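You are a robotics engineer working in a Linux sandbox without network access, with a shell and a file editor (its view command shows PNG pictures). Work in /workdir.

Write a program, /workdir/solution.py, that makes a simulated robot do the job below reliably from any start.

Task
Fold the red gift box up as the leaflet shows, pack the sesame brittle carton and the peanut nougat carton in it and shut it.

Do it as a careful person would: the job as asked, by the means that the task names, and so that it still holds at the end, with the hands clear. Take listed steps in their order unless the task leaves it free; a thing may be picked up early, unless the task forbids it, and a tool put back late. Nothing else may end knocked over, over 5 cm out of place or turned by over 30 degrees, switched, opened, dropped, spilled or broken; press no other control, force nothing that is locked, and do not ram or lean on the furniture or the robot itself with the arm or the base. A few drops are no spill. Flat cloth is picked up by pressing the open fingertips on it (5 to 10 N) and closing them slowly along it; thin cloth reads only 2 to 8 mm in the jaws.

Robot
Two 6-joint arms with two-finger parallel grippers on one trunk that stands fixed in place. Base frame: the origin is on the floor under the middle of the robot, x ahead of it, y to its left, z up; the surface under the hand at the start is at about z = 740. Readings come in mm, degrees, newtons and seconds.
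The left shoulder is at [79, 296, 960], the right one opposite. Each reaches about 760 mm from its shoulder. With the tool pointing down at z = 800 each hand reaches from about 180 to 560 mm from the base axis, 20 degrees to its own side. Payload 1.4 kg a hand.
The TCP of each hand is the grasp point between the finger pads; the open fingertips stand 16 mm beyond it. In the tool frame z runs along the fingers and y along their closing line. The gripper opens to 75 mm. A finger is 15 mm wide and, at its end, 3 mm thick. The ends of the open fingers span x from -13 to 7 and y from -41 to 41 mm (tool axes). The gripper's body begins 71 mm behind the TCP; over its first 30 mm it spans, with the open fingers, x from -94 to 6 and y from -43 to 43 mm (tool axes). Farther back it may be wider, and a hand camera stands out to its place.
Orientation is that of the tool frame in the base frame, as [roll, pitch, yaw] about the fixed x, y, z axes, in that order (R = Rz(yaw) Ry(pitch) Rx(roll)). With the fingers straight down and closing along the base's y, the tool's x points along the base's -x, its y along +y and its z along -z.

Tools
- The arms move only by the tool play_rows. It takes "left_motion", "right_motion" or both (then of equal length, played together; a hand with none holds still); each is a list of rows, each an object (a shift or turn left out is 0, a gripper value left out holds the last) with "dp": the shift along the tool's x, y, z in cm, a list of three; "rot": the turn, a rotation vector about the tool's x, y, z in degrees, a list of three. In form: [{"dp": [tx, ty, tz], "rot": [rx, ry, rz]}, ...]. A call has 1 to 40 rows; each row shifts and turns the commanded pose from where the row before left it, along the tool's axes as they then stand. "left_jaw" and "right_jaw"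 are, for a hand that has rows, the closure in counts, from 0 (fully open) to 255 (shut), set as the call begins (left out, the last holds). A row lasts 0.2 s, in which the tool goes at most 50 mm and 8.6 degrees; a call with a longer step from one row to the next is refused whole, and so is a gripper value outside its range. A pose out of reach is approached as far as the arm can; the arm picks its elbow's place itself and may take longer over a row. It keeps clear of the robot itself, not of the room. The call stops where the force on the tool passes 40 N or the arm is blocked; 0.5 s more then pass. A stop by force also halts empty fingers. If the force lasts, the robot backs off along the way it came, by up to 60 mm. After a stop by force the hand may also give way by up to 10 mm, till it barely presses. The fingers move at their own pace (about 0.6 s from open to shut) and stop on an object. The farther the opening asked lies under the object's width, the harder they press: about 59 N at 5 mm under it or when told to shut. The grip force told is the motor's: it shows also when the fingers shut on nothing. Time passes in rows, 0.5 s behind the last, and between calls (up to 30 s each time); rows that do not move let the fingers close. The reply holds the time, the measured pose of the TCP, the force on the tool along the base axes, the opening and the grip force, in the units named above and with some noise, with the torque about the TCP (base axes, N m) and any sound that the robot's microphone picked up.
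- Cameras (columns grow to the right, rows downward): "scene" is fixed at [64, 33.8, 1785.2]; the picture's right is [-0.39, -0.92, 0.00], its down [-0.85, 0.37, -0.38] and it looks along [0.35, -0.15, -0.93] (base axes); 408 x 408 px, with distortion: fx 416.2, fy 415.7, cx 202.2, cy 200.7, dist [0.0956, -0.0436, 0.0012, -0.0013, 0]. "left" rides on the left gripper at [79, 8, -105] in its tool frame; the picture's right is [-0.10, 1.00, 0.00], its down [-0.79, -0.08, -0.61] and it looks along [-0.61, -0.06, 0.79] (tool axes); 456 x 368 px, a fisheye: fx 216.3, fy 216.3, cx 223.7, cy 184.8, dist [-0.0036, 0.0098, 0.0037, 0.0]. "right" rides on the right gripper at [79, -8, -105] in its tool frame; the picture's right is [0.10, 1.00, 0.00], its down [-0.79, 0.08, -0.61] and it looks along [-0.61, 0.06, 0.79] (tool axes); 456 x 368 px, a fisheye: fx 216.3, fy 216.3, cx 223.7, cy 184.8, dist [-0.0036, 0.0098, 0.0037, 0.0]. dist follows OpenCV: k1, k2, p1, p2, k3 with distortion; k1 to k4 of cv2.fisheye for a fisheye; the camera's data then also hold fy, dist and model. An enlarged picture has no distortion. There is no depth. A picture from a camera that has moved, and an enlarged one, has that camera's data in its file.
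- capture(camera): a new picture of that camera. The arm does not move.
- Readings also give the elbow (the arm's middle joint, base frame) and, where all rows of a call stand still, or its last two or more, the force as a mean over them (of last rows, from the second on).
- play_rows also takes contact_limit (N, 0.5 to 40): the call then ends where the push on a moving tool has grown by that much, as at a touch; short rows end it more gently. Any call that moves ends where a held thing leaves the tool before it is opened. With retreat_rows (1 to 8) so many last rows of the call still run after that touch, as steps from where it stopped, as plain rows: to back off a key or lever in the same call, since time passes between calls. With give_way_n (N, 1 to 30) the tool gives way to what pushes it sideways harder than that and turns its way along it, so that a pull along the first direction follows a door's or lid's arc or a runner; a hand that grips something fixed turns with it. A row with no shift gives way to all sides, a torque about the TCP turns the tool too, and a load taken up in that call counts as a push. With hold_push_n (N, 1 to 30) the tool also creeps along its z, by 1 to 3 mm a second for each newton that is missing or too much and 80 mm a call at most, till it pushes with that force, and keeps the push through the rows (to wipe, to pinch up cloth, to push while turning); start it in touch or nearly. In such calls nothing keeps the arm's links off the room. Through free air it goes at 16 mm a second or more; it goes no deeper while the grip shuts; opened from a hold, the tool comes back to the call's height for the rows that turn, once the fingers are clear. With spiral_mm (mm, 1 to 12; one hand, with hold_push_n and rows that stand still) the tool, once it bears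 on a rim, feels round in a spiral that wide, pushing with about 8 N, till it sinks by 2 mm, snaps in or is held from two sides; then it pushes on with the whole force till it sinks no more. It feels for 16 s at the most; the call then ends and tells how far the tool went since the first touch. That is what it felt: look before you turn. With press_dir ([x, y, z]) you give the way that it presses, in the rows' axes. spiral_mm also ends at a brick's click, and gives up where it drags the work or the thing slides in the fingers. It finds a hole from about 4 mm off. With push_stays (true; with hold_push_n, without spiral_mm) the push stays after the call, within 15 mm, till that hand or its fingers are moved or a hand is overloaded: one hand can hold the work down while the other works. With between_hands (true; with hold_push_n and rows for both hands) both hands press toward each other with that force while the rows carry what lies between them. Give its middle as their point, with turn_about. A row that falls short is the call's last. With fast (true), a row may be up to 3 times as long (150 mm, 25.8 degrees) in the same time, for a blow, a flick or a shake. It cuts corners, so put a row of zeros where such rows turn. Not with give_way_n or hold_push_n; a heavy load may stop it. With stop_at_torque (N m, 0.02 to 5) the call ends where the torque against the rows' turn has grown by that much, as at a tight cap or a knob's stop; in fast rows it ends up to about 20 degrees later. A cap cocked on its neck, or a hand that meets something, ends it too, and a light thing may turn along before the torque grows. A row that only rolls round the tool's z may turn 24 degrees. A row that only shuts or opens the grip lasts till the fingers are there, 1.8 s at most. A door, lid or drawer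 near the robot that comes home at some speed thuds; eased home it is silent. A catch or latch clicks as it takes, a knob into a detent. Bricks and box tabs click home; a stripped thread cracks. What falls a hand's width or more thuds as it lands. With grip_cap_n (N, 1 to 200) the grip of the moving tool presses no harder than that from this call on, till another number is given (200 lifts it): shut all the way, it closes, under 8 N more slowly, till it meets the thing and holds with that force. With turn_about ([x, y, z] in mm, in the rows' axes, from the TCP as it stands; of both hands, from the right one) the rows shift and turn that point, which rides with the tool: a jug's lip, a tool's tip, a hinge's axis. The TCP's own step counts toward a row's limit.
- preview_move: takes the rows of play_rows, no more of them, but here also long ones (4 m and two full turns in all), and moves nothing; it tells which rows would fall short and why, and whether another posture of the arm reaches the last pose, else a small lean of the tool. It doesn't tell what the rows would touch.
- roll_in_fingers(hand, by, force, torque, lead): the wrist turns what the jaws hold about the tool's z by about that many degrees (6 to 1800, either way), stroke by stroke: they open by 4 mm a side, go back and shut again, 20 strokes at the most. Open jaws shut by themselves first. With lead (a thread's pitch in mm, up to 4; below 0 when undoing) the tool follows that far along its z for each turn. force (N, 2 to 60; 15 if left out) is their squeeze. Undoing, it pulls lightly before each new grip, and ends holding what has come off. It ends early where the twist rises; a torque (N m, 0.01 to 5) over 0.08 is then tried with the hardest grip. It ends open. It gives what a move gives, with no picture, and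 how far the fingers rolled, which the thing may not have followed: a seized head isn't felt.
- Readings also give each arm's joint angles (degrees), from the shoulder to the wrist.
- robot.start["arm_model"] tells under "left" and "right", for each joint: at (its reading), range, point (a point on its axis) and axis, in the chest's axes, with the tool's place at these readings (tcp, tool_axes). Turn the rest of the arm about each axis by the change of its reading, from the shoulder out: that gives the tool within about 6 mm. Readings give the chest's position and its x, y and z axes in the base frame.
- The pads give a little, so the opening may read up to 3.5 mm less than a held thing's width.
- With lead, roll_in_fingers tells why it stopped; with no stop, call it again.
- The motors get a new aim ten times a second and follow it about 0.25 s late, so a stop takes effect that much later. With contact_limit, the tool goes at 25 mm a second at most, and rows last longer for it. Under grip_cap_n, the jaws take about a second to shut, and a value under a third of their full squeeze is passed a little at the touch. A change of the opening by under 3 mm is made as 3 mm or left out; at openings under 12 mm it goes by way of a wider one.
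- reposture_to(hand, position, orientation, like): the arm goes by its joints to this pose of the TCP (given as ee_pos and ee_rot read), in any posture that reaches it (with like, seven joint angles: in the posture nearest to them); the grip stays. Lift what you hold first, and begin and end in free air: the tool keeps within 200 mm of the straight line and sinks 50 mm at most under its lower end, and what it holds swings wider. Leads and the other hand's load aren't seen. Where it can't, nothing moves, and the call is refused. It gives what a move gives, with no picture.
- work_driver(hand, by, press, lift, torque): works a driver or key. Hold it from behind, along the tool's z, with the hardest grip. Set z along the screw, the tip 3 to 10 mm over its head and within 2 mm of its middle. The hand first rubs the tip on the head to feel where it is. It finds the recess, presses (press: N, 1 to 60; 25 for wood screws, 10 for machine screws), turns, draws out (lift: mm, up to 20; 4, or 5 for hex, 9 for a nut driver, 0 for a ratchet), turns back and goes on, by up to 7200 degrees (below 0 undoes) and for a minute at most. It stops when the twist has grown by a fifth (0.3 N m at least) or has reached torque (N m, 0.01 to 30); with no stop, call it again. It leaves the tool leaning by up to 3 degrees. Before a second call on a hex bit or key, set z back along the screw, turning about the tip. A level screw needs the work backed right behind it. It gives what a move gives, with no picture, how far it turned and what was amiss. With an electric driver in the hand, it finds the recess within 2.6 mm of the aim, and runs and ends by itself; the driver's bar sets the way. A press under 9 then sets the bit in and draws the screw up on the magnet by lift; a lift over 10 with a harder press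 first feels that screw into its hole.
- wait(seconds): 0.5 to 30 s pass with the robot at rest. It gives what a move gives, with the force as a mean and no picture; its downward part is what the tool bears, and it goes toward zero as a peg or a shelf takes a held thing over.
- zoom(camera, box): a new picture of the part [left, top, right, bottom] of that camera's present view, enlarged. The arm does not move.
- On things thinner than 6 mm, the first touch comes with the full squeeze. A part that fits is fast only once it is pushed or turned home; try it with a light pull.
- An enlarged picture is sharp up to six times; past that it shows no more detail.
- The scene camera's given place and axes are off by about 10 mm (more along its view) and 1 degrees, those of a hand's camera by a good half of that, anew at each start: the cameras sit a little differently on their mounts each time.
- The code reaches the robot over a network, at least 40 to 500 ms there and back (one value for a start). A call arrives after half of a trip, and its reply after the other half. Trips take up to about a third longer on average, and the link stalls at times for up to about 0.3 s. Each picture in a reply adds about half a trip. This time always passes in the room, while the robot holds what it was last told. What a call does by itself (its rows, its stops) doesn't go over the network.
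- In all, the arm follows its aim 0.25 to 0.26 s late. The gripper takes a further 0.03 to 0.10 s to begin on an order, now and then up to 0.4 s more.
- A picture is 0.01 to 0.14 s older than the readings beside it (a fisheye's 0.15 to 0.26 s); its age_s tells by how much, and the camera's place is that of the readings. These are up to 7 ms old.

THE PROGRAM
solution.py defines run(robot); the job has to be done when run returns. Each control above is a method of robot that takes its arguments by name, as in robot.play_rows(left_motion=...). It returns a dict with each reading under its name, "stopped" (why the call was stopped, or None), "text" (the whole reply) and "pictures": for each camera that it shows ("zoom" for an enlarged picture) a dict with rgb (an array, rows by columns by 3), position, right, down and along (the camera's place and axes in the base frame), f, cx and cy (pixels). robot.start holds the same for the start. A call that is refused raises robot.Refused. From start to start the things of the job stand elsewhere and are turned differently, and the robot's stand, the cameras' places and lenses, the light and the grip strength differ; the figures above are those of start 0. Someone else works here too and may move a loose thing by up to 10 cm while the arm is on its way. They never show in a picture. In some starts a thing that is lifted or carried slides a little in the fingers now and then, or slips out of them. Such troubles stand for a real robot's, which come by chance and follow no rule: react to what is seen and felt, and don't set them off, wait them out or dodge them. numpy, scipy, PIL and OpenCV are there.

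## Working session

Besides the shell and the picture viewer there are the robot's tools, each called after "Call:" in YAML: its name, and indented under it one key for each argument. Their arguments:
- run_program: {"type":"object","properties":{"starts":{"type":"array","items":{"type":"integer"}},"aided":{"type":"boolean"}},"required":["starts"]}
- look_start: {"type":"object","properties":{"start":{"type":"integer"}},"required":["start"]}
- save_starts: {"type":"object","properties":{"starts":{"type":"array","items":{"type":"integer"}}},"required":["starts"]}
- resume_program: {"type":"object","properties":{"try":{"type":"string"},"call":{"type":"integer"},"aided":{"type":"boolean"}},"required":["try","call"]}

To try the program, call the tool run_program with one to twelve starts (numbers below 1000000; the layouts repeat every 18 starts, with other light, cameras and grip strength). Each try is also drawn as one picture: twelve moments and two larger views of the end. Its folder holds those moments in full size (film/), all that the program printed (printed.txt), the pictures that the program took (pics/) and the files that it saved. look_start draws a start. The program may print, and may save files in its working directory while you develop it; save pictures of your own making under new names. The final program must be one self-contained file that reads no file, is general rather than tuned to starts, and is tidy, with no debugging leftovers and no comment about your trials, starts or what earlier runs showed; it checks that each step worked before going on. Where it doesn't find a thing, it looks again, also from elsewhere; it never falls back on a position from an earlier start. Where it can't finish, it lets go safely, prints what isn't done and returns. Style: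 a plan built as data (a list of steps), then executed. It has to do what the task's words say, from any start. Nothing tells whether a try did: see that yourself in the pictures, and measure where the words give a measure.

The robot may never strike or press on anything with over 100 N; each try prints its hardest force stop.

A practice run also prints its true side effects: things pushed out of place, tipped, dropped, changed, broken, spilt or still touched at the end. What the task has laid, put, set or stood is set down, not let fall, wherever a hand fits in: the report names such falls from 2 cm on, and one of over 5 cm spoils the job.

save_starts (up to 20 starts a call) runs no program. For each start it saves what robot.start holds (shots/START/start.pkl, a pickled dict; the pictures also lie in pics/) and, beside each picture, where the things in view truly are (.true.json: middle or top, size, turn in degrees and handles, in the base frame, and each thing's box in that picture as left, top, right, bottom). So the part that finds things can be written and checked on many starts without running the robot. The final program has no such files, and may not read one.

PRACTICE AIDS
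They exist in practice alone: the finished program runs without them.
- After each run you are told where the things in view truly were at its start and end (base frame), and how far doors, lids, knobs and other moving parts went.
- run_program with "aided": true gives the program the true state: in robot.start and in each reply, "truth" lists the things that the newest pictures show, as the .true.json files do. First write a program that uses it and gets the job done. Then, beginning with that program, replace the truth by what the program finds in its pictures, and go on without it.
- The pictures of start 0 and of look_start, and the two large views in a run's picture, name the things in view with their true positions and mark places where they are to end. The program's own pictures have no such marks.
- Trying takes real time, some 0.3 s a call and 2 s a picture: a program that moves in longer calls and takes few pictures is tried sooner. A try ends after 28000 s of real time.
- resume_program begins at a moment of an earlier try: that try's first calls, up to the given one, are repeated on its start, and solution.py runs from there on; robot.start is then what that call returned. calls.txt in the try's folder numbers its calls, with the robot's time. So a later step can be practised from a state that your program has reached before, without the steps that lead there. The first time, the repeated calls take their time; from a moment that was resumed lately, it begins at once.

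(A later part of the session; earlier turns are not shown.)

```bash
cd /workdir; ls runs | tail -30; for s in 5005 3007 3003; do echo "=== $s"; tail -30 runs/094_start$s/log.txt | cut -c1-220; done
```

```text
089_start5004
089_start5005
089_start5006
089_start5007
089_start5008
089_start5009
089_start5010
089_start5011
089_start5012
089_start5013
089_start5014
089_start5015
090_start1010
090_start5005
090_start5009
091_start5005
092_start5005
093_start5005
094_start1011
094_start1024
094_start2019
094_start3000
094_start3002
094_start3003
094_start3006
094_start3007
094_start3008
094_start3009
094_start3010
094_start5005
=== 5005
 520  995 !! inject a move fell short (out of reach)
 521  997   mv withdraw:1335  r[ 62  39 130] d[2 0 0] F[ 3 -1  0] o38.1  
 522  999   mv withdraw:1336  r[ 52   0 160] d[1 1 0] F[ 2  1 -2] o38.1  
 523 1000   mv withdraw:1337  r[ 52   0 160] d[0 0 0] F[ 2 -2 -2] o38.1  
 524 1001   mv withdraw:1335  l[-47 -52  33] d[-1 -2 -5] F[ 0 -1  2] o37.4  
 525 1003   mv withdraw:1336  l[-74 -52  75] d[-1 -2 -2] F[ 1 -1 -2] o37.4  
 526 1005   mv withdraw:1337  l[-74 -52 160] d[ -1  -1 -13] F[ 0  0 -2] o37.4  ['left hand out of reach, approached as far as the arm can: row 4 (row 4: the arm would meet the other arm; short by 10.0 mm and 0.0 degrees)
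 528 1007 !! while letting go: a move fell short (out of reach)
 529 1009   mv free_front_wall:1596  l[-46 -54  37] d[-1  0 -1] F[0 0 2] o40.3  
 530 1010   mv free_front_wall:1597  l[-46 -54 105] d[ -3  -3 -37] F[ 1  2 -2] o40.3  ['left hand out of reach, approached as far as the arm can: row 2 (row 2: the arm would meet the other arm; short by 15.0 mm and 0.0 d
 530 1010 !! the left hand was not set afresh (it found no way there; nothing moved)
 530 1010 !! the right hand was not set afresh (it found no way there; nothing moved)
 530 1010 Traceback (most recent call last):
  File "solution.py", line 2132, in run
    if step.name in globals().get('AFTER',{}): AFTER[step.name](job)
                                               ~~~~~~~~~~~~~~~~^^^^^
  File "solution.py", line 2151, in _bend_wing
    job.free_front_wall('left');job.watch()
    ~~~~~~~~~~~~~~~~~~~^^^^^^^^
  File "solution.py", line 1597, in free_front_wall
    self.go({hand: [wall_pinch(z=105)]})
    ~~~~~~~^^^^^^^^^^^^^^^^^^^^^^^^^^^^^
  File "solution.py", line 786, in go
    self.move({hand: [in_room(hand, w, frame) for w in path] for hand, path in paths.items()}, **options)
    ~~~~~~~~~^^^^^^^^^^^^^^^^^^^^^^^^^^^^^^^^^^^^^^^^^^^^^^^^^^^^^^^^^^^^^^^^^^^^^^^^^^^^^^^^^^^^^^^^^^^^
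  File "solution.py", line 781, in move
    raise Setback(f'a move fell short ({reply["stopped"] or "out of reach"})')
<run_path>.Setback: a move fell short (out of reach)

 530 1010 END False 14
=== 3007
 512  900   mv withdraw:1335  r[ 63  37 126] d[2 0 0] F[ 3 -1  0] o38.1  
 513  902   mv withdraw:1336  r[ 52  -1 156] d[ 1  0 -1] F[ 0  1 -2] o38.1  
 514  902   mv withdraw:1337  r[ 52  -1 160] d[ 0 -1  0] F[ 0  0 -2] o38.1  
 515  904   mv withdraw:1335  l[-46 -53  36] d[-3 -2 -6] F[0 0 1] o37.5  
 516  906   mv withdraw:1336  l[-73 -53  78] d[-1 -3 -3] F[ 2  0 -2] o37.5  
 517  907   mv withdraw:1337  l[-73 -53 160] d[ -3  -4 -13] F[ 0  0 -3] o37.5  ['left hand out of reach, approached as far as the arm can: row 4 (row 4: the arm would meet the other arm; short by 6.0 mm and 0.0 degrees)'
 518  908 !! the right hand was not set afresh (it found no way there; nothing moved)
 518  908 !! while letting go: a move fell short (out of reach)
 519  910   mv free_front_wall:1596  l[-46 -54  37] d[0 0 0] F[-1  1  2] o40.6  
 520  911   mv free_front_wall:1597  l[-46 -54 105] d[ -1  -1 -32] F[ 0  0 -2] o40.6  ['left hand out of reach, approached as far as the arm can: row 2 (row 2: the arm would meet the other arm; short by 9.0 mm and 0.0 de
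 520  911 !! the left hand was not set afresh (it found no way there; nothing moved)
 520  911 !! the right hand was not set afresh (it found no way there; nothing moved)
 520  911 Traceback (most recent call last):
  File "solution.py", line 2132, in run
    if step.name in globals().get('AFTER',{}): AFTER[step.name](job)
                                               ~~~~~~~~~~~~~~~~^^^^^
  File "solution.py", line 2151, in _bend_wing
    job.free_front_wall('left');job.watch()
    ~~~~~~~~~~~~~~~~~~~^^^^^^^^
  File "solution.py", line 1597, in free_front_wall
    self.go({hand: [wall_pinch(z=105)]})
    ~~~~~~~^^^^^^^^^^^^^^^^^^^^^^^^^^^^^
  File "solution.py", line 786, in go
    self.move({hand: [in_room(hand, w, frame) for w in path] for hand, path in paths.items()}, **options)
    ~~~~~~~~~^^^^^^^^^^^^^^^^^^^^^^^^^^^^^^^^^^^^^^^^^^^^^^^^^^^^^^^^^^^^^^^^^^^^^^^^^^^^^^^^^^^^^^^^^^^^
  File "solution.py", line 781, in move
    raise Setback(f'a move fell short ({reply["stopped"] or "out of reach"})')
<run_path>.Setback: a move fell short (out of reach)

 520  911 END False 14
=== 3003
 472  978 !! inject a move fell short (out of reach)
 473  979   mv withdraw:1335  r[ 63  38 128] d[1 1 1] F[1 0 1] o38.0  
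 474  981   mv withdraw:1336  r[ 52  -1 158] d[ 1 -1 -1] F[ 0  1 -2] o38.0  
 475  982   mv withdraw:1337  r[ 52  -1 160] d[ 1 -1 -1] F[ 0  0 -2] o38.0  
 476  984   mv withdraw:1335  l[-45 -52  35] d[-2 -1 -4] F[-1  0  2] o37.5  
 477  985   mv withdraw:1336  l[-72 -52  77] d[-2 -3 -3] F[ 0  3 -1] o37.5  
 478  987   mv withdraw:1337  l[-72 -52 160] d[ -2  -2 -13] F[ 1 -1 -2] o37.5  ['left hand out of reach, approached as far as the arm can: row 4 (row 4: the arm would meet the other arm; short by 9.0 mm and 0.0 degrees)'
 479  988 !! the right hand was not set afresh (it found no way there; nothing moved)
 479  988 !! while letting go: a move fell short (out of reach)
 480  990   mv free_front_wall:1596  l[-46 -54  37] d[ 0 -1 -1] F[-1  0  2] o40.5  
 481  992   mv free_front_wall:1597  l[-46 -54 105] d[  0  -1 -40] F[ 0  1 -2] o40.5  ['left hand out of reach, approached as far as the arm can: row 2 (row 2: the arm would meet the other arm; short by 17.0 mm and 0.0 d
 482  993 !! the right hand was not set afresh (it found no way there; nothing moved)
 482  993 Traceback (most recent call last):
  File "solution.py", line 2132, in run
    if step.name in globals().get('AFTER',{}): AFTER[step.name](job)
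                                               ~~~~~~~~~~~~~~~~^^^^^
  File "solution.py", line 2151, in _bend_wing
    job.free_front_wall('left');job.watch()
    ~~~~~~~~~~~~~~~~~~~^^^^^^^^
  File "solution.py", line 1597, in free_front_wall
    self.go({hand: [wall_pinch(z=105)]})
    ~~~~~~~^^^^^^^^^^^^^^^^^^^^^^^^^^^^^
  File "solution.py", line 786, in go
    self.move({hand: [in_room(hand, w, frame) for w in path] for hand, path in paths.items()}, **options)
    ~~~~~~~~~^^^^^^^^^^^^^^^^^^^^^^^^^^^^^^^^^^^^^^^^^^^^^^^^^^^^^^^^^^^^^^^^^^^^^^^^^^^^^^^^^^^^^^^^^^^^
  File "solution.py", line 781, in move
    raise Setback(f'a move fell short ({reply["stopped"] or "out of reach"})')
<run_path>.Setback: a move fell short (out of reach)

 482  993 END False 14
```

```bash
cd /workdir; wc -l src/*; diff -r src_v8 src | head -300
```

```text
    62 src/a_head.py
   130 src/b_blank.py
   154 src/c_view.py
   104 src/d_arm.py
   146 src/e_belief.py
   224 src/f_rig.py
   171 src/g_find.py
   163 src/h_pose.py
   462 src/i_bench.py
   354 src/j_job.py
    73 src/y_plan.py
     8 src/z_run.py
  2051 total
diff -r src_v8/i_bench.py src/i_bench.py
21,22c21,22
<         self.packed = set()         # cartons that have been seen to lie in the box
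<         self.carried = None         # the hand that holds a carton and where it took it
---
>         self.packed = {}            # name: place across the box, of those that have been seen to lie in it
>         self.carried = None         # the hand that holds a carton and its waypoints since it took it
153,154c153,154
<                 if abs(x) < 35 and abs(y) < 60 and self.angle('left inner') > 80:
<                     self.packed.add(name)
---
>                 if abs(x) < 45 and abs(y) < 60 and self.angle('left inner') > 80:
>                     self.packed[name] = y
161c161
<         for name in sorted(set(CARTONS) - self.packed):
---
>         for name in sorted(set(CARTONS).difference(self.packed)):
168c168
<         """Sets down what is carried and takes the hands off the card: last the one that has been holding it still."""
---
>         """Puts back what is carried and takes the hands off the card: last the one that has been holding it still."""
171c171
<             (hand, taken), self.carried = self.carried, None
---
>             (hand, trail), self.carried = self.carried, None
174,175c174,176
<                 self.attempt(rig.move, {hand: [shifted(taken, z=90), shifted(taken, z=12)]})
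<                 self.attempt(rig.move, {hand: [taken]}, speed=20)
---
>                 back = [shifted(w, z=max(0, TABLE + 92 - w[2])) for w in [rig.present(hand, HELD)] + trail[::-1]]
>                 self.attempt(rig.move, {hand: back + [shifted(trail[0], z=12)]})
>                 self.attempt(rig.move, {hand: trail[:1]}, speed=20)
251c252
<         self.carried = hand, taken
---
>         self.carried = hand, [taken]
257c258
<         hand = self.carried[0]
---
>         hand, trail = self.carried
258a260
>         trail += path
266a269,270
>         if TABLE + self.rig.felt(hand, HELD)[2] > down[2] + 22:
>             raise Setback(f'the {name} carton has not come down')
diff -r src_v8/j_job.py src/j_job.py
105a106
>         On the way back the wing is flattened again, for the side wall has to pass it.
122c123
<         keys = ((125, -33, 18), (105, -24, 20), (92, -18, 22)) if in_full else ((92, -14, 22), (72, -8, 24))
---
>         keys = ((140, -42, 12), (128, -37, -8), (105, -27, 8), (92, -20, 15)) if in_full else ((92, -14, 22), (72, -8, 24))
128c129
<         return {'back': springs_back_to(reached) + 3, 'lid': keys[-1][1] - 2, 'right wing': 23, **ears}
---
>         return {'back': springs_back_to(reached) + 3, 'lid': keys[-1][1] - 2, 'right wing': keys[-1][2] - 2, **ears}
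243a245,252
>         return {side + ' wing': self.angle(side + ' wing')}
> 
>     def bed(self):
>         """Where across the box the next carton goes, how it is tilted on the way, and the height of what it will lie on."""
>         for name, y in self.packed.items():
>             if y > -12:
>                 return (-23, 8, CARD) if y > 12 else (y, 0, CARD + self.cartons[name][1][2])
>         return 26, -17, CARD
246c255,258
<         """Lays a carton in the box: the first along the back wall, the second before it."""
---
>         """Lays a carton in the box: the first along the back wall, the second where the first has left room.
> 
>         If the far wing stands forward, the hand leans more, so that the broad ends of its fingers pass it.
>         """
249c261
<         y, tilt = (-23, 8) if self.packed else (26, -17)
---
>         y, tilt, ground = self.bed()
253c265
<         hand, lean = ways[0]
---
>         hand, lean = min(ways, key=lambda way: way[1] < 20 and self.angle(other(way[0]) + ' wing') > 35)
260c272
<         lay = self.carried[1]
---
>         lay = self.carried[1][0]
266c278
<         self.set_down(name, size, over(0, y, CARD + 1 + 9 * cos(tilt) + 20 * abs(sin(tilt)), tilt),
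---
>         self.set_down(name, size, over(0, y, ground + 1 + 9 * cos(tilt) + 20 * abs(sin(tilt)), tilt),
diff -r src_v8/y_plan.py src/y_plan.py
39c39
<                   [side + ' outer', side + ' top', side + ' inner'], partial(Job.locked, side=side))
---
>                   [f'{side} {part}' for part in ('outer', 'top', 'inner', 'wing')], partial(Job.locked, side=side))
41,42d40
<     plan += [Step(f'pack the {name} carton', partial(Job.pack, name=name), ROUGHLY, [], lambda job, name=name: name in job.packed)
<              for name in CARTONS]
43a42,43
>     plan += [Step(f'pack the {name} carton', partial(Job.pack, name=name), ROUGHLY, lid, lambda job, name=name: name in job.packed)
>              for name in CARTONS]
```

```bash
cd /workdir; for d in runs/094_start*; do echo "=== $d"; grep -n -E "STEP|==" $d/log.txt | head -0; done; sed -n 1,400p runs/094_start3003/log.txt | grep -v " mv " | cut -c1-260 | head -90
```

```text
=== runs/094_start1011
=== runs/094_start1024
=== runs/094_start2019
=== runs/094_start3000
=== runs/094_start3002
=== runs/094_start3003
=== runs/094_start3006
=== runs/094_start3007
=== runs/094_start3008
=== runs/094_start3009
=== runs/094_start3010
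=== runs/094_start5005
   0    0 STEP 0 find the blank and the cartons
  21   22   look learn_arms:1232<survey:1217 l 1.00 [ 335.1 -190.8  272.1] (343 -192 -88) 
  25   27   look learn_arms:1232<survey:1217 l 1.00 [ 337.5 -189.4  272.3] (343 -192 -88) 
  28   33   look learn_arms:1232<survey:1217 l 1.00 [ 337.  -191.5  272.4] (343 -192 -88) 
  30   38   look learn_arms:1232<survey:1217 l 0.99 [ 335.  -192.8  272.2] (343 -192 -88) 
  33   45   look learn_arms:1232<survey:1217 r 1.00 [ 331.  -192.5  272.3] (343 -192 -88) 
  35   49   look learn_arms:1232<survey:1217 r 1.00 [ 332.4 -189.2  272.3] (343 -192 -88) 
  37   55   look learn_arms:1232<survey:1217 r 1.00 [ 332.9 -191.2  272.3] (343 -192 -88) 
  39   60   look learn_arms:1232<survey:1217 r 1.00 [ 334.3 -189.5  272.4] (343 -192 -88) 
  47   72   carton find_carton:1303<survey:1221 sesame 14 (array([286.5,  73. , 122.2]), np.float64(18.0)) ([295.0, 74.0, 749.0], -57.0, 0)
  47   72   carton find_carton:1303<survey:1221 peanut 14 (array([418.7,  16.7, 129.9]), np.float64(18.0)) ([427.0, 17.0, 749.0], 129.0, 0)
  52   81   look  lr 0.99 [ 334.1 -191.9  272.2] (343 -192 -88) 
  52   81 table 176.0 776.0
  52   81 STEP 1 learn how the arms stand
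  56   94   carton take:1389<park:1489 sesame 1 (array([284.6,  74.9, 122.8]), np.float64(18.0)) ([295.0, 74.0, 749.0], -57.0, 0)
  58   96   carton take:1389<park:1489 sesame 1 (array([286. ,  74.3, 122.5]), np.float64(18.0)) ([295.0, 74.0, 749.0], -57.0, 0)
  69  121   carton find_carton:1303<set_down:1429 sesame 1 (array([ 260.9, -449.6,  150.5]), np.float64(18.0)) ([269.0, -447.0, 749.0], 150.0, 0)
  75  130   look park:1494<clear:1486 lr 0.99 [ 334.3 -191.7  272.1] (343 -192 -88) 
  79  143   carton take:1389<park:1489 peanut 1 (array([415.5,  20.2, 128.8]), np.float64(18.0)) ([427.0, 17.0, 749.0], 129.0, 0)
  81  146   carton take:1389<park:1489 peanut 1 (array([414.2,  21.2, 129.1]), np.float64(18.0)) ([427.0, 17.0, 749.0], 129.0, 0)
  92  169   carton find_carton:1303<set_down:1429 peanut 1 (array([ 408.4, -462.8,  178.6]), np.float64(18.0)) ([416.0, -461.0, 749.0], -1.0, 0)
  98  178   look park:1494<clear:1486 lr 0.99 [ 334.5 -191.8  272.2] (343 -192 -88) 
 101  183   look drag:1568<arrange:1530 lr 1.00 [ 336.5 -193.5  272.1] (343 -192 -88) 
 110  198   look arrange:1533 lr 0.98 [ 365.3 -191.8  237.3] (374 -191 -123) 
 113  203   look drag:1568<arrange:1530 lr 0.99 [ 367.2 -192.3  237.3] (374 -191 -123) 
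 122  219   look arrange:1533 lr 0.99 [366.6 -32.4 233.6] (375 -31 -126) 
 125  224   look drag:1568<arrange:1530 lr 0.98 [368.7 -32.9 233.7] (375 -31 -126) 
 134  237   look arrange:1533 lr 0.99 [371.3  -6.4 232.7] (378 -5 -127) 
 137  244   look learn_arms:1232<calibrate:1633 l 1.00 [371.2  -6.3 232.8] (378 -5 -127) 
 139  249   look learn_arms:1232<calibrate:1633 l 0.99 [371.3  -6.9 232.8] (378 -5 -127) 
 141  255   look learn_arms:1232<calibrate:1633 l 1.00 [373.2  -6.8 232.8] (378 -5 -127) 
 143  260   look learn_arms:1232<calibrate:1633 l 1.00 [372.9  -7.  232.8] (378 -5 -127) 
 146  266   look learn_arms:1232<calibrate:1633 r 1.00 [370.4  -7.4 232.8] (378 -5 -127) 
 148  270   look learn_arms:1232<calibrate:1633 r 1.00 [371.6  -4.9 232.8] (378 -5 -127) 
 150  277   look learn_arms:1232<calibrate:1633 r 1.00 [371.5  -6.4 232.8] (378 -5 -127) 
 152  281   look learn_arms:1232<calibrate:1633 r 1.00 [371.7  -6.3 232.8] (378 -5 -127) 
 160  291   look  lr 1.00 [371.1  -6.3 232.9] (378 -5 -127) 
 160  291 STEP 2 lift a wing
 164  303   look check_unmoved:1276<prise:1667 r 0.99 [371.2  -7.3 232.9] (378 -5 -127) 
 180  332   look  lr 1.00 [371.2  -6.9 232.8] (378 -5 -127) rw=12
 180  332 STEP 3 lift the front wall
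 183  340   look check_unmoved:1276<prise:1667 r 1.00 [372.5  -5.5 232.7] (378 -5 -127) rw=12
 199  368   look  lr 0.99 [382.4 -20.1 232.7] (389 -19 -127) front=21/21 rw=12
 199  368 STEP 4 lift the back wall
 202  373   look drag:1568<arrange:1530 lr 0.99 [383.6 -20.7 232.7] (389 -19 -127) front=21/21 rw=12
 211  387   look arrange:1533 lr 0.99 [391.8 -19.9 267.4] (399 -18 -92) front=21 rw=12
 215  399   look check_unmoved:1276<pinch_flat_wing:1706 r 0.98 [392.4 -22.  267.3] (399 -18 -92) front=21 rw=12/12
 244  480   look  lr 0.98 [393.  -19.1 268.2] (400 -17 -92) front=22 lid=-19 lbe=-28/-28 rbe=-28/-28 rw=11/12
 244  480 STEP 5 raise the back wall
 244  480 STEP 6 raise the front wall
 247  487   look check_unmoved:1276<raise_front_wall:1749 r 1.00 [393.5 -19.7 268.2] (400 -17 -92) front=22 lid=-20 lbe=-28/-28 rbe=-28 rw=11/12
 260  535   look  lr 0.96 [393.9 -19.  268.4] (401 -18 -91) front=83 lid=-19 lbe=-28/-28 rbe=-28/-28 rw=11/12
 260  535 STEP 7 fold the right back ear in
 263  539   look drag:1568<arrange:1530 lr 0.83 [394.8 -19.1 268.5] (401 -18 -91) front=84 lid=-19 lbe=-28/-28 rbe=-28/-28 rw=11
 272  552   look arrange:1533 lr 0.97 [373.1  -5.  269.8] (381 -3 -90) front=83 lid=-20 lbe=-28 rbe=-28/-28 rw=11/12
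 275  559   look check_unmoved:1276<fold_ear:1764 r 0.97 [374.2  -6.5 269.6] (381 -4 -90) front=82 lid=-20 lbe=-28/-28 rbe=-28 rw=11/12
 287  588   look  lr 0.96 [373.7  -6.5 269.6] (382 -4 -90) front=82 back=80 lid=-20 lbe=-28 rbe=87/86 rw=11/12
 287  588 STEP 8 fold the right front ear in
 290  595   look check_unmoved:1276<fold_ear:1764 r 0.97 [374.7  -6.7 269.7] (382 -5 -90) front=82 back=80 lid=-20 lbe=-28/-27 rbe=87 rw=11/12
 302  625   look  lr 0.99 [374.7  -6.4 269.6] (382 -5 -90) front=74 back=80 lid=-20 lbe=-28 rfe=84/84 rbe=86/86 rw=11/12
 302  625 STEP 9 fold the left back ear in
 305  633   look check_unmoved:1276<fold_ear:1764 l 1.00 [373.9  -5.7 269.2] (382 -4 -90) front=75 back=80 lid=-20 lbe=-28 rfe=83/84 rbe=86/86 rw=11/12
 306  638 !! fold the left back ear in: Setback('a move fell short (stopped in row 21 (left hand): the force on the tool passed its limit at 40 N (the readings are from after the stop); the commanded pose is now the measured one)')
 317  656   look find_box:1286 lr 0.98 [374.5  -4.8 269.4] (382 -3 -90) front=75 back=80 lid=-20 lbe=-28 rfe=82/84 rbe=86/86 rw=11/12
 317  656 !! again fold the left back ear in
 320  663   look check_unmoved:1276<fold_ear:1764 l 1.00 [374.7  -4.4 269.4] (382 -3 -90) front=75 back=80 lid=-20 lbe=-27 rfe=81/84 rbe=86/86 rw=12/12
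 321  669 !! fold the left back ear in: Setback('a move fell short (stopped in row 21 (left hand): the force on the tool passed its limit at 40 N (the readings are from after the stop); the commanded pose is now the measured one)')
 332  686   look find_box:1286 lr 0.98 [375.1  -3.5 269.3] (383 -2 -90) front=75 back=80 lid=-20 lbe=-28 rfe=81/84 rbe=86/86 rw=11/12
 332  686 !! again fold the left back ear in
 335  693   look check_unmoved:1276<fold_ear:1764 l 1.00 [375.5  -3.2 269.3] (383 -1 -90) front=75 back=80 lid=-20 lbe=-28 rfe=81/84 rbe=86/86 rw=12/12
 347  722   look  lr 0.96 [375.6  -2.3 269.5] (383 -1 -90) front=74 back=72 lid=-20 lbe=85/83 rfe=80/84 rbe=86/86 rw=11/12
 347  722 STEP 10 fold the left front ear in
 350  730   look check_unmoved:1276<fold_ear:1764 l 0.94 [375.3  -1.7 269.4] (383 -1 -90) front=75 back=72 lid=-20 lbe=86/83 rfe=80/84 rbe=86/86 rw=11/12
 362  760   look  lr 0.96 [375.4  -2.  269.5] (383 -1 -90) front=74 back=72 lid=-20 lfe=84/85 lbe=85/83 rfe=80/84 rbe=86/86 rw=11/12
 362  760 STEP 11 raise the right side wall
 366  767   look raise_side_wall:1782 r 0.98 [368.5  -3.6 269.3] (376 -3 -90) front=85/91* back=74/76 lid=-19 lfe=84/84 lbe=85/83 rfe=80/84 rbe=86/86 rw=11/12
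 380  797   look  lr 0.97 [366.8  -3.7 269.4] (375 -2 -90) front=87 back=75 lid=-20 lfe=84/84 lbe=84/83 ro=47/46 rt=-0/4 ri=6/1 rfe=80/84 rbe=86/86 rw=12/12
 380  797 STEP 12 raise the left side wall
 384  804   look raise_side_wall:1782 l 0.98 [363.7  -5.3 269.3] (372 -3 -90 tilt 1) front=82/90* back=76/77 lid=-20 lfe=84/84 lbe=84/83 ro=47/46 rt=-2/4* ri=4/1 rfe=80/86* rbe=86/86 rw=12/12
 398  834   look  lr 0.94 [361.6  -8.3 269. ] (369 -6 -91) front=86 back=77 lid=-20 lo=45/46 lt=12/3* li=-5/1* lfe=81/85 lbe=84/83 ro=45/45 rt=0/4 ri=5/1 rfe=79/84* rbe=86/86 rw=12/12
 398  834 STEP 13 roll the left inner wall in
 402  841   look lock_side_wall:1846 l 0.98 [355.4  -7.  269.1] (364 -5 -91) front=84/90* back=77/78 lid=-20 lo=46/46 lt=10/3* li=-5/1* lfe=81/87* lbe=84 ro=45/45 rt=0/4 ri=5/1 rfe=79/87* rbe=86/86 rw=13/12
 411  862   look straighten_back_wall:1802<lock_side_wall:1848 l 0.95 [357.7  -6.8 269.2] (366 -5 -91) front=83/90* lid=-20 lo=46 lt=8/3 li=-4/1* lfe=80/87* lbe=84 ro=45/45 rt=0/4 ri=5/1 rfe=79/87* rbe=86/88 rw=13/12
 436  907   look  lr 0.91 [357.8  -7.4 269. ] (365 -5 -91) lid=-19 ro=44/44 rt=0/4 ri=7/1* rfe=78/87* rbe=86/88 rw=12/12
 436  907 STEP 14 roll the right inner wall in
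 440  914   look lock_side_wall:1846 r 0.91 [355.6  -5.9 269.4] (363 -5 -91) lid=-19 ro=43 rt=1/4 ri=7/1* rfe=78/87* rbe=86 rw=12/12
 464  957   look  lr 0.92 [357.1  -6.8 269. ] (364 -6 -91) lid=-18 rw=12/12
 464  957 !! MODE known
 468  964   look  r 0.93 [354.   -6.5 269.3] (361 -6 -91) lid=-18 rw=12/12
 471  976 !! the left hand was not set afresh (it found no way there; nothing moved)
```

```bash
cd /workdir; cat src/j_job.py
```

```text
# ---------------------------------------------------------------- folding and packing

def springs_back_to(angle):
    """Where a crease comes to rest that was bent this far."""
    return 0.6 * (angle - 13)


class Job(Bench):
    """The steps of the leaflet. Each begins and ends with both hands watching the box."""

    def __init__(self, robot):
        super().__init__(robot)
        self.arms_known = False
        self.clicks_before = {}     # side: how many clicks had been heard when its inner wall was first taken up

    def calibrate(self):
        self.learn_arms()
        self.arms_known = True

    def pin(self, hand, pose, force=19):
        """Presses the flat card to the table with this force."""
        self.go({hand: [backed_off(pose, 70), backed_off(pose, 9)]}, jaws={hand: 75})
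        self.go({hand: [pose, pushing(pose, -force * UP)]}, speed=20)

    def unpin(self, hand, pose):
        self.go({hand: [pose, backed_off(pose, 80)]}, speed=100)

    def bend(self, hand, pose, angles, force, most):
        """Pushes a crease through these angles, as hard as it takes to keep up; returns the angle reached."""
        for angle in angles:
            waypoint, way = pose(angle), (pose(angle + 1) - pose(angle - 1))[:3] / 2
            for _ in range(3):
                self.go({hand: [pushing(waypoint, force * unit(way))]}, speed=50)
                lag = (waypoint[:3] - self.rig.felt(hand, waypoint[9:])) @ unit(way)
                force = np.clip(force + np.clip(0.12 * lag, -1, 1.2), 0, most)
                if lag < 5:
                    break
        return angle - lag / np.linalg.norm(way)

    def prise(self, hand, fold, crease, edge, heading, lean, top, press, grip):
        """Squeezes a flat panel between its crease and its free edge, and tips it up to the angle top."""
        rig, crease, edge = self.rig, vec(crease, 0), vec(edge, 0)
        out, width = unit(edge - crease), np.linalg.norm(edge - crease)
        finger, wide = crease - 11 * out, width + 16

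        def pose(*arguments, **options):
            return spanning(finger, out, heading, lean, *arguments, **options)

        self.make_way(hand, in_room(hand, pose(wide), self.belief.pose))
        self.go({hand: [shifted(pose(wide), z=50)]}, jaws={hand: wide}, rest=1, grip_cap_n=200)
        self.check_unmoved(hand)
        start, tilt = max(0, self.angle(fold)), 0
        self.go({hand: [shifted(pose(wide), z=8)]}, speed=60)
        finger = finger - rig.off(hand, pose(wide))
        self.go({hand: [pose(wide, share=0.5), pose(wide, 0, 7, 0.4)]}, speed=22)
        span = width * cos(start) + 1
        self.go({hand: [pose(wide, 0, 7, 0.4)]}, jaws={hand: span}, rest=3)
        finger = finger + rig.off(hand, pose(span))
        self.go({hand: [pose(span, 0, press, 0.9)]}, speed=40, may_slide=True)
        self.go({hand: [pose(span, 0, press, 0.9)]}, jaws={hand: span - 3.3}, grip_cap_n=grip, rest=4, may_slide=True)
        for number, ahead in enumerate(np.linspace(0, top - start, int((top - start) / 15) + 2)[1:]):
            if rig.opening(hand) < min(span, width * cos(start)) - 8:
                break
            span, tilt = rig.opening(hand), ahead
            self.go({hand: [pose(span, tilt, press)]}, jaws={hand: 1 - number % 2}, grip_cap_n=grip, speed=40, may_slide=True)
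        self.go({hand: [pose(75, tilt, press / 2)]}, jaws={hand: 75}, grip_cap_n=200, rest=2)
        self.go({hand: [pose(75, tilt), backed_off(pose(75, tilt), 25), shifted(pose(75), z=90)]})
        return {fold: springs_back_to(start + tilt)}

    def lift_front_wall(self):
        """With the box near the robot, the hand goes farther along the wall and leans less, to keep off the trunk."""
        x, lean = keyed([(288, -52, 5), (322, -24, 12)], self.belief.pose[0])
        return self.prise('right', 'front', (x, -53.5), (x, -111.8), 0, lean, 52, 18, 10)

    def lift_wing(self):
        self.go({'right': [BESIDE_LID]})
        expected = self.prise('right', 'right wing', (70, 174), (119.7, 174), -90, 34, 38, 14, 7)
        self.go({'right': [BESIDE_LID]})
        return expected

    def pinch_flat_wing(self):
        """Slips a finger under the wing of the flat lid, turns the wing up and takes it."""
        axes = tool(*lid_lift(0, 0, 45)[3:6])

        def lower_finger(at, back=0.0, force=(0, 0, 0)):
            return aim_axes(at, axes, force, vec(1, -12, 15.5 - back))

        self.pin('left', ON_LID, 12)
        self.go({'right': [BESIDE_LID, lower_finger((130, 166, 40))]}, jaws={'right': 24}, rest=1)
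        self.check_unmoved('right')
        self.go({'right': [lower_finger((126, 166, 9))]}, speed=60)
        self.go({'right': [lower_finger((125, 166, 2.5), 0, (0, 0, -1)), lower_finger((112, 166, 2.5), 0, (-3, 0, 0))]},
                speed=20, may_slide=True)
        path = [lower_finger(folded(wing=wing).place('right wing', (119.7, 166, 0)), back)
                for wing, back in ((20, 7), (30, 9), (40, 12), (46, 16))]
        deep = aim_axes(folded(wing=46).place('right wing', (98, 166, 0)), axes, point=vec(0, -12, 8))
        self.go({'right': path + [deep]}, speed=40)
        self.pinch({'right': lid_lift(0, 0, 45)}, eased=6, speed=20)
        self.unpin('left', ON_LID)
        self.pin('left', ON_SIDE_WALL)

    def raise_back_wall(self):
        """Lifts the lid by its wing and so bends the back wall well past upright, for it springs back.

        Where the flat blank has to lie near the robot, there is room for only a part of that bend at first.
        On the way back the wing is flattened again, for the side wall has to pass it.
        """
        in_full = self.belief.pose[0] > 320 or self.angle('back') > 30
        if self.angle('back') < 10:
            self.pinch_flat_wing()
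        else:
            self.pin('left', ON_SIDE_WALL)
            self.check_unmoved('right')
            pose = lid_lift(self.angle('back'), self.angle('lid'), self.angle('right wing'))
            self.go({'right': [backed_off(pose, 50), pose]}, jaws={'right': 30}, speed=80)
            self.pinch({'right': pose}, eased=6)
        self.go({'right': [lid_lift(back, lid, wing, 1) for back, lid, wing in
                           ((15, 5, 45), (30, 9, 45), (45, 11, 45), (60, 13, 45), (75, 15, 42))
                           if back > min(self.angle('back'), 70)]}, speed=40)
        self.pinch({'right': lid_lift(75, 15, 42, 1)})
        reached = self.bend('right', lid_push, (85, 97, 109, 121) + (132, 143, 153, 161) * int(in_full), 3.5, 12)
        self.rig.call('wait', seconds=25 if in_full else 5)
        keys = ((140, -42, 12), (128, -37, -8), (105, -27, 8), (92, -20, 15)) if in_full else ((92, -14, 22), (72, -8, 24))
        self.go({'right': [lid_lift(*key) for key in keys]}, speed=40)
        self.rig.jaws({'right': 30})
        self.go({'right': [backed_off(lid_lift(*keys[-1]), 55)]})
        self.unpin('left', ON_SIDE_WALL)
        ears = dict.fromkeys(['left back ear', 'right back ear'], min(0, 1.4 * (143 - reached)))
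        return {'back': springs_back_to(reached) + 3, 'lid': keys[-1][1] - 2, 'right wing': keys[-1][2] - 2, **ears}

    def raise_front_wall(self):
        self.pin('left', ON_SIDE_WALL)
        self.check_unmoved('right')
        self.go({'right': [aim(at, 0, (10, -20)) for at in ((60, -122, 100), (30, -121, 40), (30, -119, 9))]}, jaws={'right': 0})
        self.go({'right': [aim((30, -107, 9), 0, (10, -20))] + [front_push(a) for a in range(35, 111, 15)]}, speed=50)
        reached = self.bend('right', front_push, (125, 138, 148), 3.2, 9)
        self.rig.call('wait', seconds=25)
        self.go({'right': [backed_off(front_push(a), 0) for a in (120, 100, 75)] + [aim((40, -80, 110), 0, (10, -20))]}, speed=80)
        self.unpin('left', ON_SIDE_WALL)
        return {'front': springs_back_to(reached) + 10}

    def fold_ear(self, hand, wall):
        def push(angle):
            return ear_push(wall, angle)

        way = 1 if wall == 'front' else -1
        self.pin(other(hand), ON_SIDE_WALL)
        self.check_unmoved(hand)
        first = -5 if wall == 'front' else -25
        behind, after = backed_off(shifted(push(first), y=-20 * way), 0), backed_off(push(72), 0)
        over, clear = ((30, 0, 55), (35, 0, 55)) if wall == 'front' else ((50, -5, 45), (50, -25, 50))
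        self.go({hand: [shifted(behind, *over), behind]}, jaws={hand: 0})
        self.go({hand: [push(angle) for angle in np.linspace(first, 112, 7)]}, speed=50)
        reached = self.bend(hand, push, (131, 149, 164), 1.2, 3)
        self.go({hand: [backed_off(push(angle), 0) for angle in (140, 112, 92)] + [after, shifted(after, *clear)]}, speed=70)
        self.unpin(other(hand), ON_SIDE_WALL)
        return {f'{hand} {wall} ear': springs_back_to(reached) - 4, wall: self.angle(wall) - 7}

    def raise_side_wall(self, side):
        """One hand tips the box by its front wall, so that the other gets under the side wall."""
        def low(x, z):
            return aim((x, -18, z), -90, (47, -18))

        holder = other(side)
        self.pinch_front_wall(holder)
        self.look([side], drift=4, expect={'front': 90})
        self.go({side: [low(225, 70), low(212, 14)], holder: [wall_pinch(tilt=7)]}, jaws={side: 0}, rest=1)
        self.go({side: [low(182, 14)]}, speed=60)
        self.go({side: [side_push(25, 3, 0.3)], holder: [wall_pinch()]}, speed=40)
        self.go({side: [side_push(a, a / 9, 0.6) for a in (40, 55, 70, 80, 92)] + [side_push(90, 35, 1)]}, speed=60, rest=10)
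        path = [side_push(a, 10, 0) for a in (80, 60, 40)]
        self.go({side: path + [shifted(path[-1], 35, 0, 25), aim((200, -50, 170), -30, (15, -10))]}, speed=80)
        self.free_front_wall(holder)
        return {side + ' outer': 47, side + ' top': 4, side + ' inner': 4, 'front': 82}

    def straighten_back_wall(self, hand):
        """Pulls the back wall upright by its ear, which else stands too high for the side wall to go over it."""
        back, ear = self.angle('back'), self.angle(hand + ' back ear')
        taken, pulled = ear_pinch(back, ear), ear_pinch(91, 96, (0, -0.3, -1))
        self.go({hand: [shifted(taken, 0, -25, 50), taken]}, jaws={hand: 26})
        self.pinch({hand: taken}, eased=20)
        self.go({hand: [ear_pinch(back, 96), pulled]}, speed=30, rest=1, may_slide=True)
        self.rig.jaws({hand: 26})
        self.go({hand: [shifted(backed_off(pulled, 0), 0, -25, 50)]})
        self.watch([hand])
        self.look([hand], expect={'back': 88, hand + ' outer': self.angle(hand + ' outer')})

    def locked(self, side):
        """Whether this side's tabs have clicked home, which settles the creases round them."""
        heard = self.rig.clicks > self.clicks_before.get(side, np.inf)
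        if heard:
            self.belief.fix({f'{side} {part}': 89.5 for part in ('outer', 'top', 'inner', 'front ear', 'back ear')})
            self.belief.fix({'front': 89.5, 'back': 88.5})
        return heard

    def press_tabs_home(self, side, grip):
        """Holds the doubled side wall lightly and draws the fingers down it, till its tabs click."""
        rig = self.rig
        for closure in range(3):
            self.go({side: [side_squeeze(force=1)]}, jaws={side: closure}, grip_cap_n=200, speed=30, rest=4, may_slide=True)
            if rig.opening(side) < 6.7 and rig.reading[side + '_grip_force'] > 30:
                break
        height = rig.felt(side)[2]
        for force in (2, *grip + vec(4, 8, 11, 14, 17, 20)):
            if not self.locked(side) and rig.felt(side)[2] > 8:
                self.go({side: [side_squeeze(z=height, force=force)]}, jaws={side: 0}, grip_cap_n=grip, speed=30, rest=3,
                        may_slide=True)
        here = side_squeeze(z=rig.felt(side)[2])
        self.go({side: [here]}, may_slide=True)
        self.go({side: [here]}, jaws={side: 24 if self.locked(side) else 16}, rest=4, grip_cap_n=200)

    def roll_over(self, side):
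        """Rolls the inner wall over into the box, which leaves the fingers astride both walls."""
        outer = self.angle(side + ' outer')
        inner = outer + self.angle(side + ' top') + self.angle(side + ' inner')
        if inner > 245:
            return self.go({side: [shifted(side_squeeze(72, 95), y=-20), side_squeeze(72)]}, jaws={side: 36}, speed=80)
        start = shifted(side_roll(inner - 4, outer - 4), x=14)
        self.go({side: [shifted(start, 15, 0, 60), start]}, jaws={side: 50})
        self.go({side: [side_roll(a, min(90, a - inner + outer - 2), 0.8)
                        for a in np.linspace(inner + 2, max(120, inner + 45), 4)]}, speed=60, rest=1)
        self.bend(side, side_roll, [a for a in (140, 160, 180, 200, 218) if a > min(inner + 45, 210)], 1.2, 5)
        self.go({side: [side_squeeze(68, 26, 2), side_squeeze(68, force=3)]}, jaws={side: 26}, speed=40, may_slide=True)

    def lock_side_wall(self, side):
        """One hand holds the front wall upright while the other doubles the side wall over the ears."""
        holder = other(side)
        self.clicks_before.setdefault(side, self.rig.clicks)
        self.pinch_front_wall(holder)
        self.look([side], drift=4, expect={'front': 90})
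        if self.angle('back') < 85 and self.angle(side + ' inner') < 30:
            self.straighten_back_wall(side)
        self.roll_over(side)
        for part in ('outer', 'top', 'inner'):
            self.belief.assume(f'{side} {part}', 85, 10)
        for grip in (7, 10, 13):
            self.press_tabs_home(side, grip)
            if self.locked(side):
                break
            self.go({side: [side_squeeze(force=-3)]}, speed=30, may_slide=True)
        self.go({side: [shifted(side_squeeze(z=95), y=-20)]}, jaws={side: 24 if self.locked(side) else 40}, may_slide=True)
        self.free_front_wall(holder)
        if not self.locked(side):
            raise Setback('the tabs did not click')
        return {side + ' wing': self.angle(side + ' wing')}

    def bed(self):
        """Where across the box the next carton goes, how it is tilted on the way, and the height of what it will lie on."""
        for name, y in self.packed.items():
            if y > -12:
                return (-23, 8, CARD) if y > 12 else (y, 0, CARD + self.cartons[name][1][2])
        return 26, -17, CARD

    def pack(self, name):
        """Lays a carton in the box: the first along the back wall, the second where the first has left room.

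        If the far wing stands forward, the hand leans more, so that the broad ends of its fingers pass it.
        """
        if name in self.packed:
            return
        y, tilt, ground = self.bed()
        ways = self.ways_to_pack(self.cartons[name][0])
        if not ways:
            raise Setback(f'the {name} carton lies where it cannot be packed from')
        hand, lean = min(ways, key=lambda way: way[1] < 20 and self.angle(other(way[0]) + ' wing') > 35)
        size = self.take(name, hand, lean, self.belief.pose)

        def over(x, y, z, tilt=0.0):
            waypoint = aim_axes((x, y, z), turn((1, 0, 0), -tilt) @ tool(0, lean, 0), point=HELD)
            return in_room(hand, waypoint, self.belief.pose)

        lay = self.carried[1][0]
        out, behind, _ = self.belief.to_box(lay[:3])
        path = [over(215, behind - 40, CARRY_HEIGHT)] * int(abs(out) < 200 and behind > 80) + [over(215, -10, 45)]
        self.carry(name, size, [vec(waypoint[:3], lay[3:]) for waypoint in path] + [over(205, -25, 92)], rest=1)
        self.check_unmoved(other(hand))
        self.carry(name, size, [over(0, 0, 92), over(0, 0.8 * y, 72, tilt), over(0, y, 45, tilt)], speed=90)
        self.set_down(name, size, over(0, y, ground + 1 + 9 * cos(tilt) + 20 * abs(sin(tilt)), tilt),
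                      [over(0, 0.8 * y, 45, tilt), over(0, 0.4 * y, 70, tilt / 2), over(0, -5, 105)])

    def fold_wings(self):
        """Each hand bends its wing past square, in turn, while the other steadies the lid."""
        def both(right, left, **options):
            self.go({'right': right, 'left': left}, **options)

        def at(wing, lid=-12):
            return wing_pinch(lid, wing, 1)

        taken = {hand: wing_pinch(self.angle('lid'), self.angle(hand + ' wing')) for hand in HANDS}
        self.go({hand: [backed_off(pose, 50), pose] for hand, pose in taken.items()}, jaws=dict.fromkeys(HANDS, 30), speed=80, rest=1)
        self.pinch(taken)
        both([at(25, -20), at(45)], [at(25, -20), at(45)], speed=70)
        both([at(45)], [at(wing) for wing in (65, 85, 108)], speed=70, rest=25)
        both([at(wing) for wing in (45, 45, 65, 85, 108)], [at(80), at(55)], speed=70, rest=25)
        both([at(80, -3), at(55, -3)], [at(55, -3)], speed=70)
        last = wing_pinch(-3, 55)
        both([last], [last], jaws=dict.fromkeys(HANDS, 30), rest=3)
        both([backed_off(last, 50)], [backed_off(last, 50)])
        return {'left wing': 55, 'right wing': 55, 'lid': -17}

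    def fold_tuck(self):
        """The left hand holds the box while the right one leans the lid back and bends the tuck well past square."""
        self.pinch_front_wall('left')
        self.look(['right'], drift=4)
        taken = tuck_pinch(self.angle('lid'), self.angle('tuck'))
        self.go({'right': [shifted(taken, 80, -30, 0), shifted(taken, x=42), taken]}, jaws={'right': 30}, speed=100, rest=1)
        self.pinch({'right': taken})
        self.go({'right': [tuck_pinch(*key) for key in ((-10, 30), (-18, 60, 1), (-30, 90, 2), (-43, 112, 2), (-58, 130, 3))
                           if key[1] > self.angle('tuck')]}, speed=60)
        self.rig.call('wait', seconds=25)
        last = tuck_pinch(-2, 68)
        self.go({'right': [tuck_pinch(-28, 92), last]}, speed=60)
        self.go({'right': [last]}, jaws={'right': 30}, rest=3)
        self.go({'right': [shifted(last, x=45), shifted(last, 110, -30, 0)]})
        self.free_front_wall('left')
        return {'tuck': 70, 'lid': -17, 'right wing': 50}

    def enter_wings(self):
        """Both hands press the wings in and lower the lid till the wings are between the side walls."""
        def both(path, **options):
            self.go(dict.fromkeys(HANDS, path), **options)

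        lid = min(self.angle('lid'), 20)
        both([lid_corner(lid, 75, 8, 25), lid_corner(lid, 42, 8), lid_corner(lid, 30, 4)], jaws=dict.fromkeys(HANDS, 50), speed=80, rest=1)
        path = [lid_corner(lid + 3, 18, 1, force=(-0.3, -0.5, -0.5))]
        path += [lid_corner(angle, out, force=(-0.7, -0.5, -0.5)) for angle, out in ((lid + 8, 8), (0, 0), (15, 0), (30, 0)) if angle > lid + 4]
        both(path + [lid_corner(angle, up=4, force=(-0.6, -0.6, -1)) for angle in (45, 58)], speed=50, rest=1)
        both([lid_corner(58, 12, up=4, force=(0, 0, -0.7))], speed=40, rest=20)
        both([lid_corner(58, 12, 10, 4), lid_corner(58, 20, 25, 4), lid_corner(58, 100, 25, 4)], speed=50)
        return {'lid': 35, 'left wing': 87, 'right wing': 87, 'tuck': self.angle('tuck')}

    def shut_lid(self):
        """Squeezes the tuck under, leads it in behind the front wall and presses the lid down."""
        def grip(lid, tuck, force=0.0):
            pose = ridge_grip(lid, tuck, min(lid + tuck / 2 - 90, 40), force)
            self.go({'right': [pose]}, jaws={'right': ridge_span(tuck)}, speed=40, rest=1)

        lid, tuck = self.angle('lid'), self.angle('tuck')
        self.make_way('right', self.belief.pose)
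        path = [ridge_grip(angle, tuck, -4) for angle in (lid - 14, lid, (lid + 54) / 2, 54)]
        self.go({'right': [shifted(path[0], 90, 0, 10), path[0]]}, jaws={'right': ridge_span(tuck)}, speed=100, grip_cap_n=200)
        self.go({'right': path[1:]}, speed=50, rest=1)
        for angle in (84, 96, 106, 116, 126, 136):
            grip(54, angle, np.interp(angle, [80, 126], [0, 1.5]))
        for lid, tuck in ((62, 136), (69, 136), (69, 120)):
            grip(lid, tuck, 1.5)
        opening = ridge_span(120) + 8
        self.rig.jaws({'right': opening})
        self.go({'right': [lid_press(69, opening, 1)]}, speed=40)
        self.go({'right': [lid_press(80, opening, 2), lid_press(90, opening, 3)]}, speed=30, rest=5)
        self.go({'right': [shifted(lid_press(90, opening), z=50)]})
        return {'lid': 88, 'tuck': 90}
```

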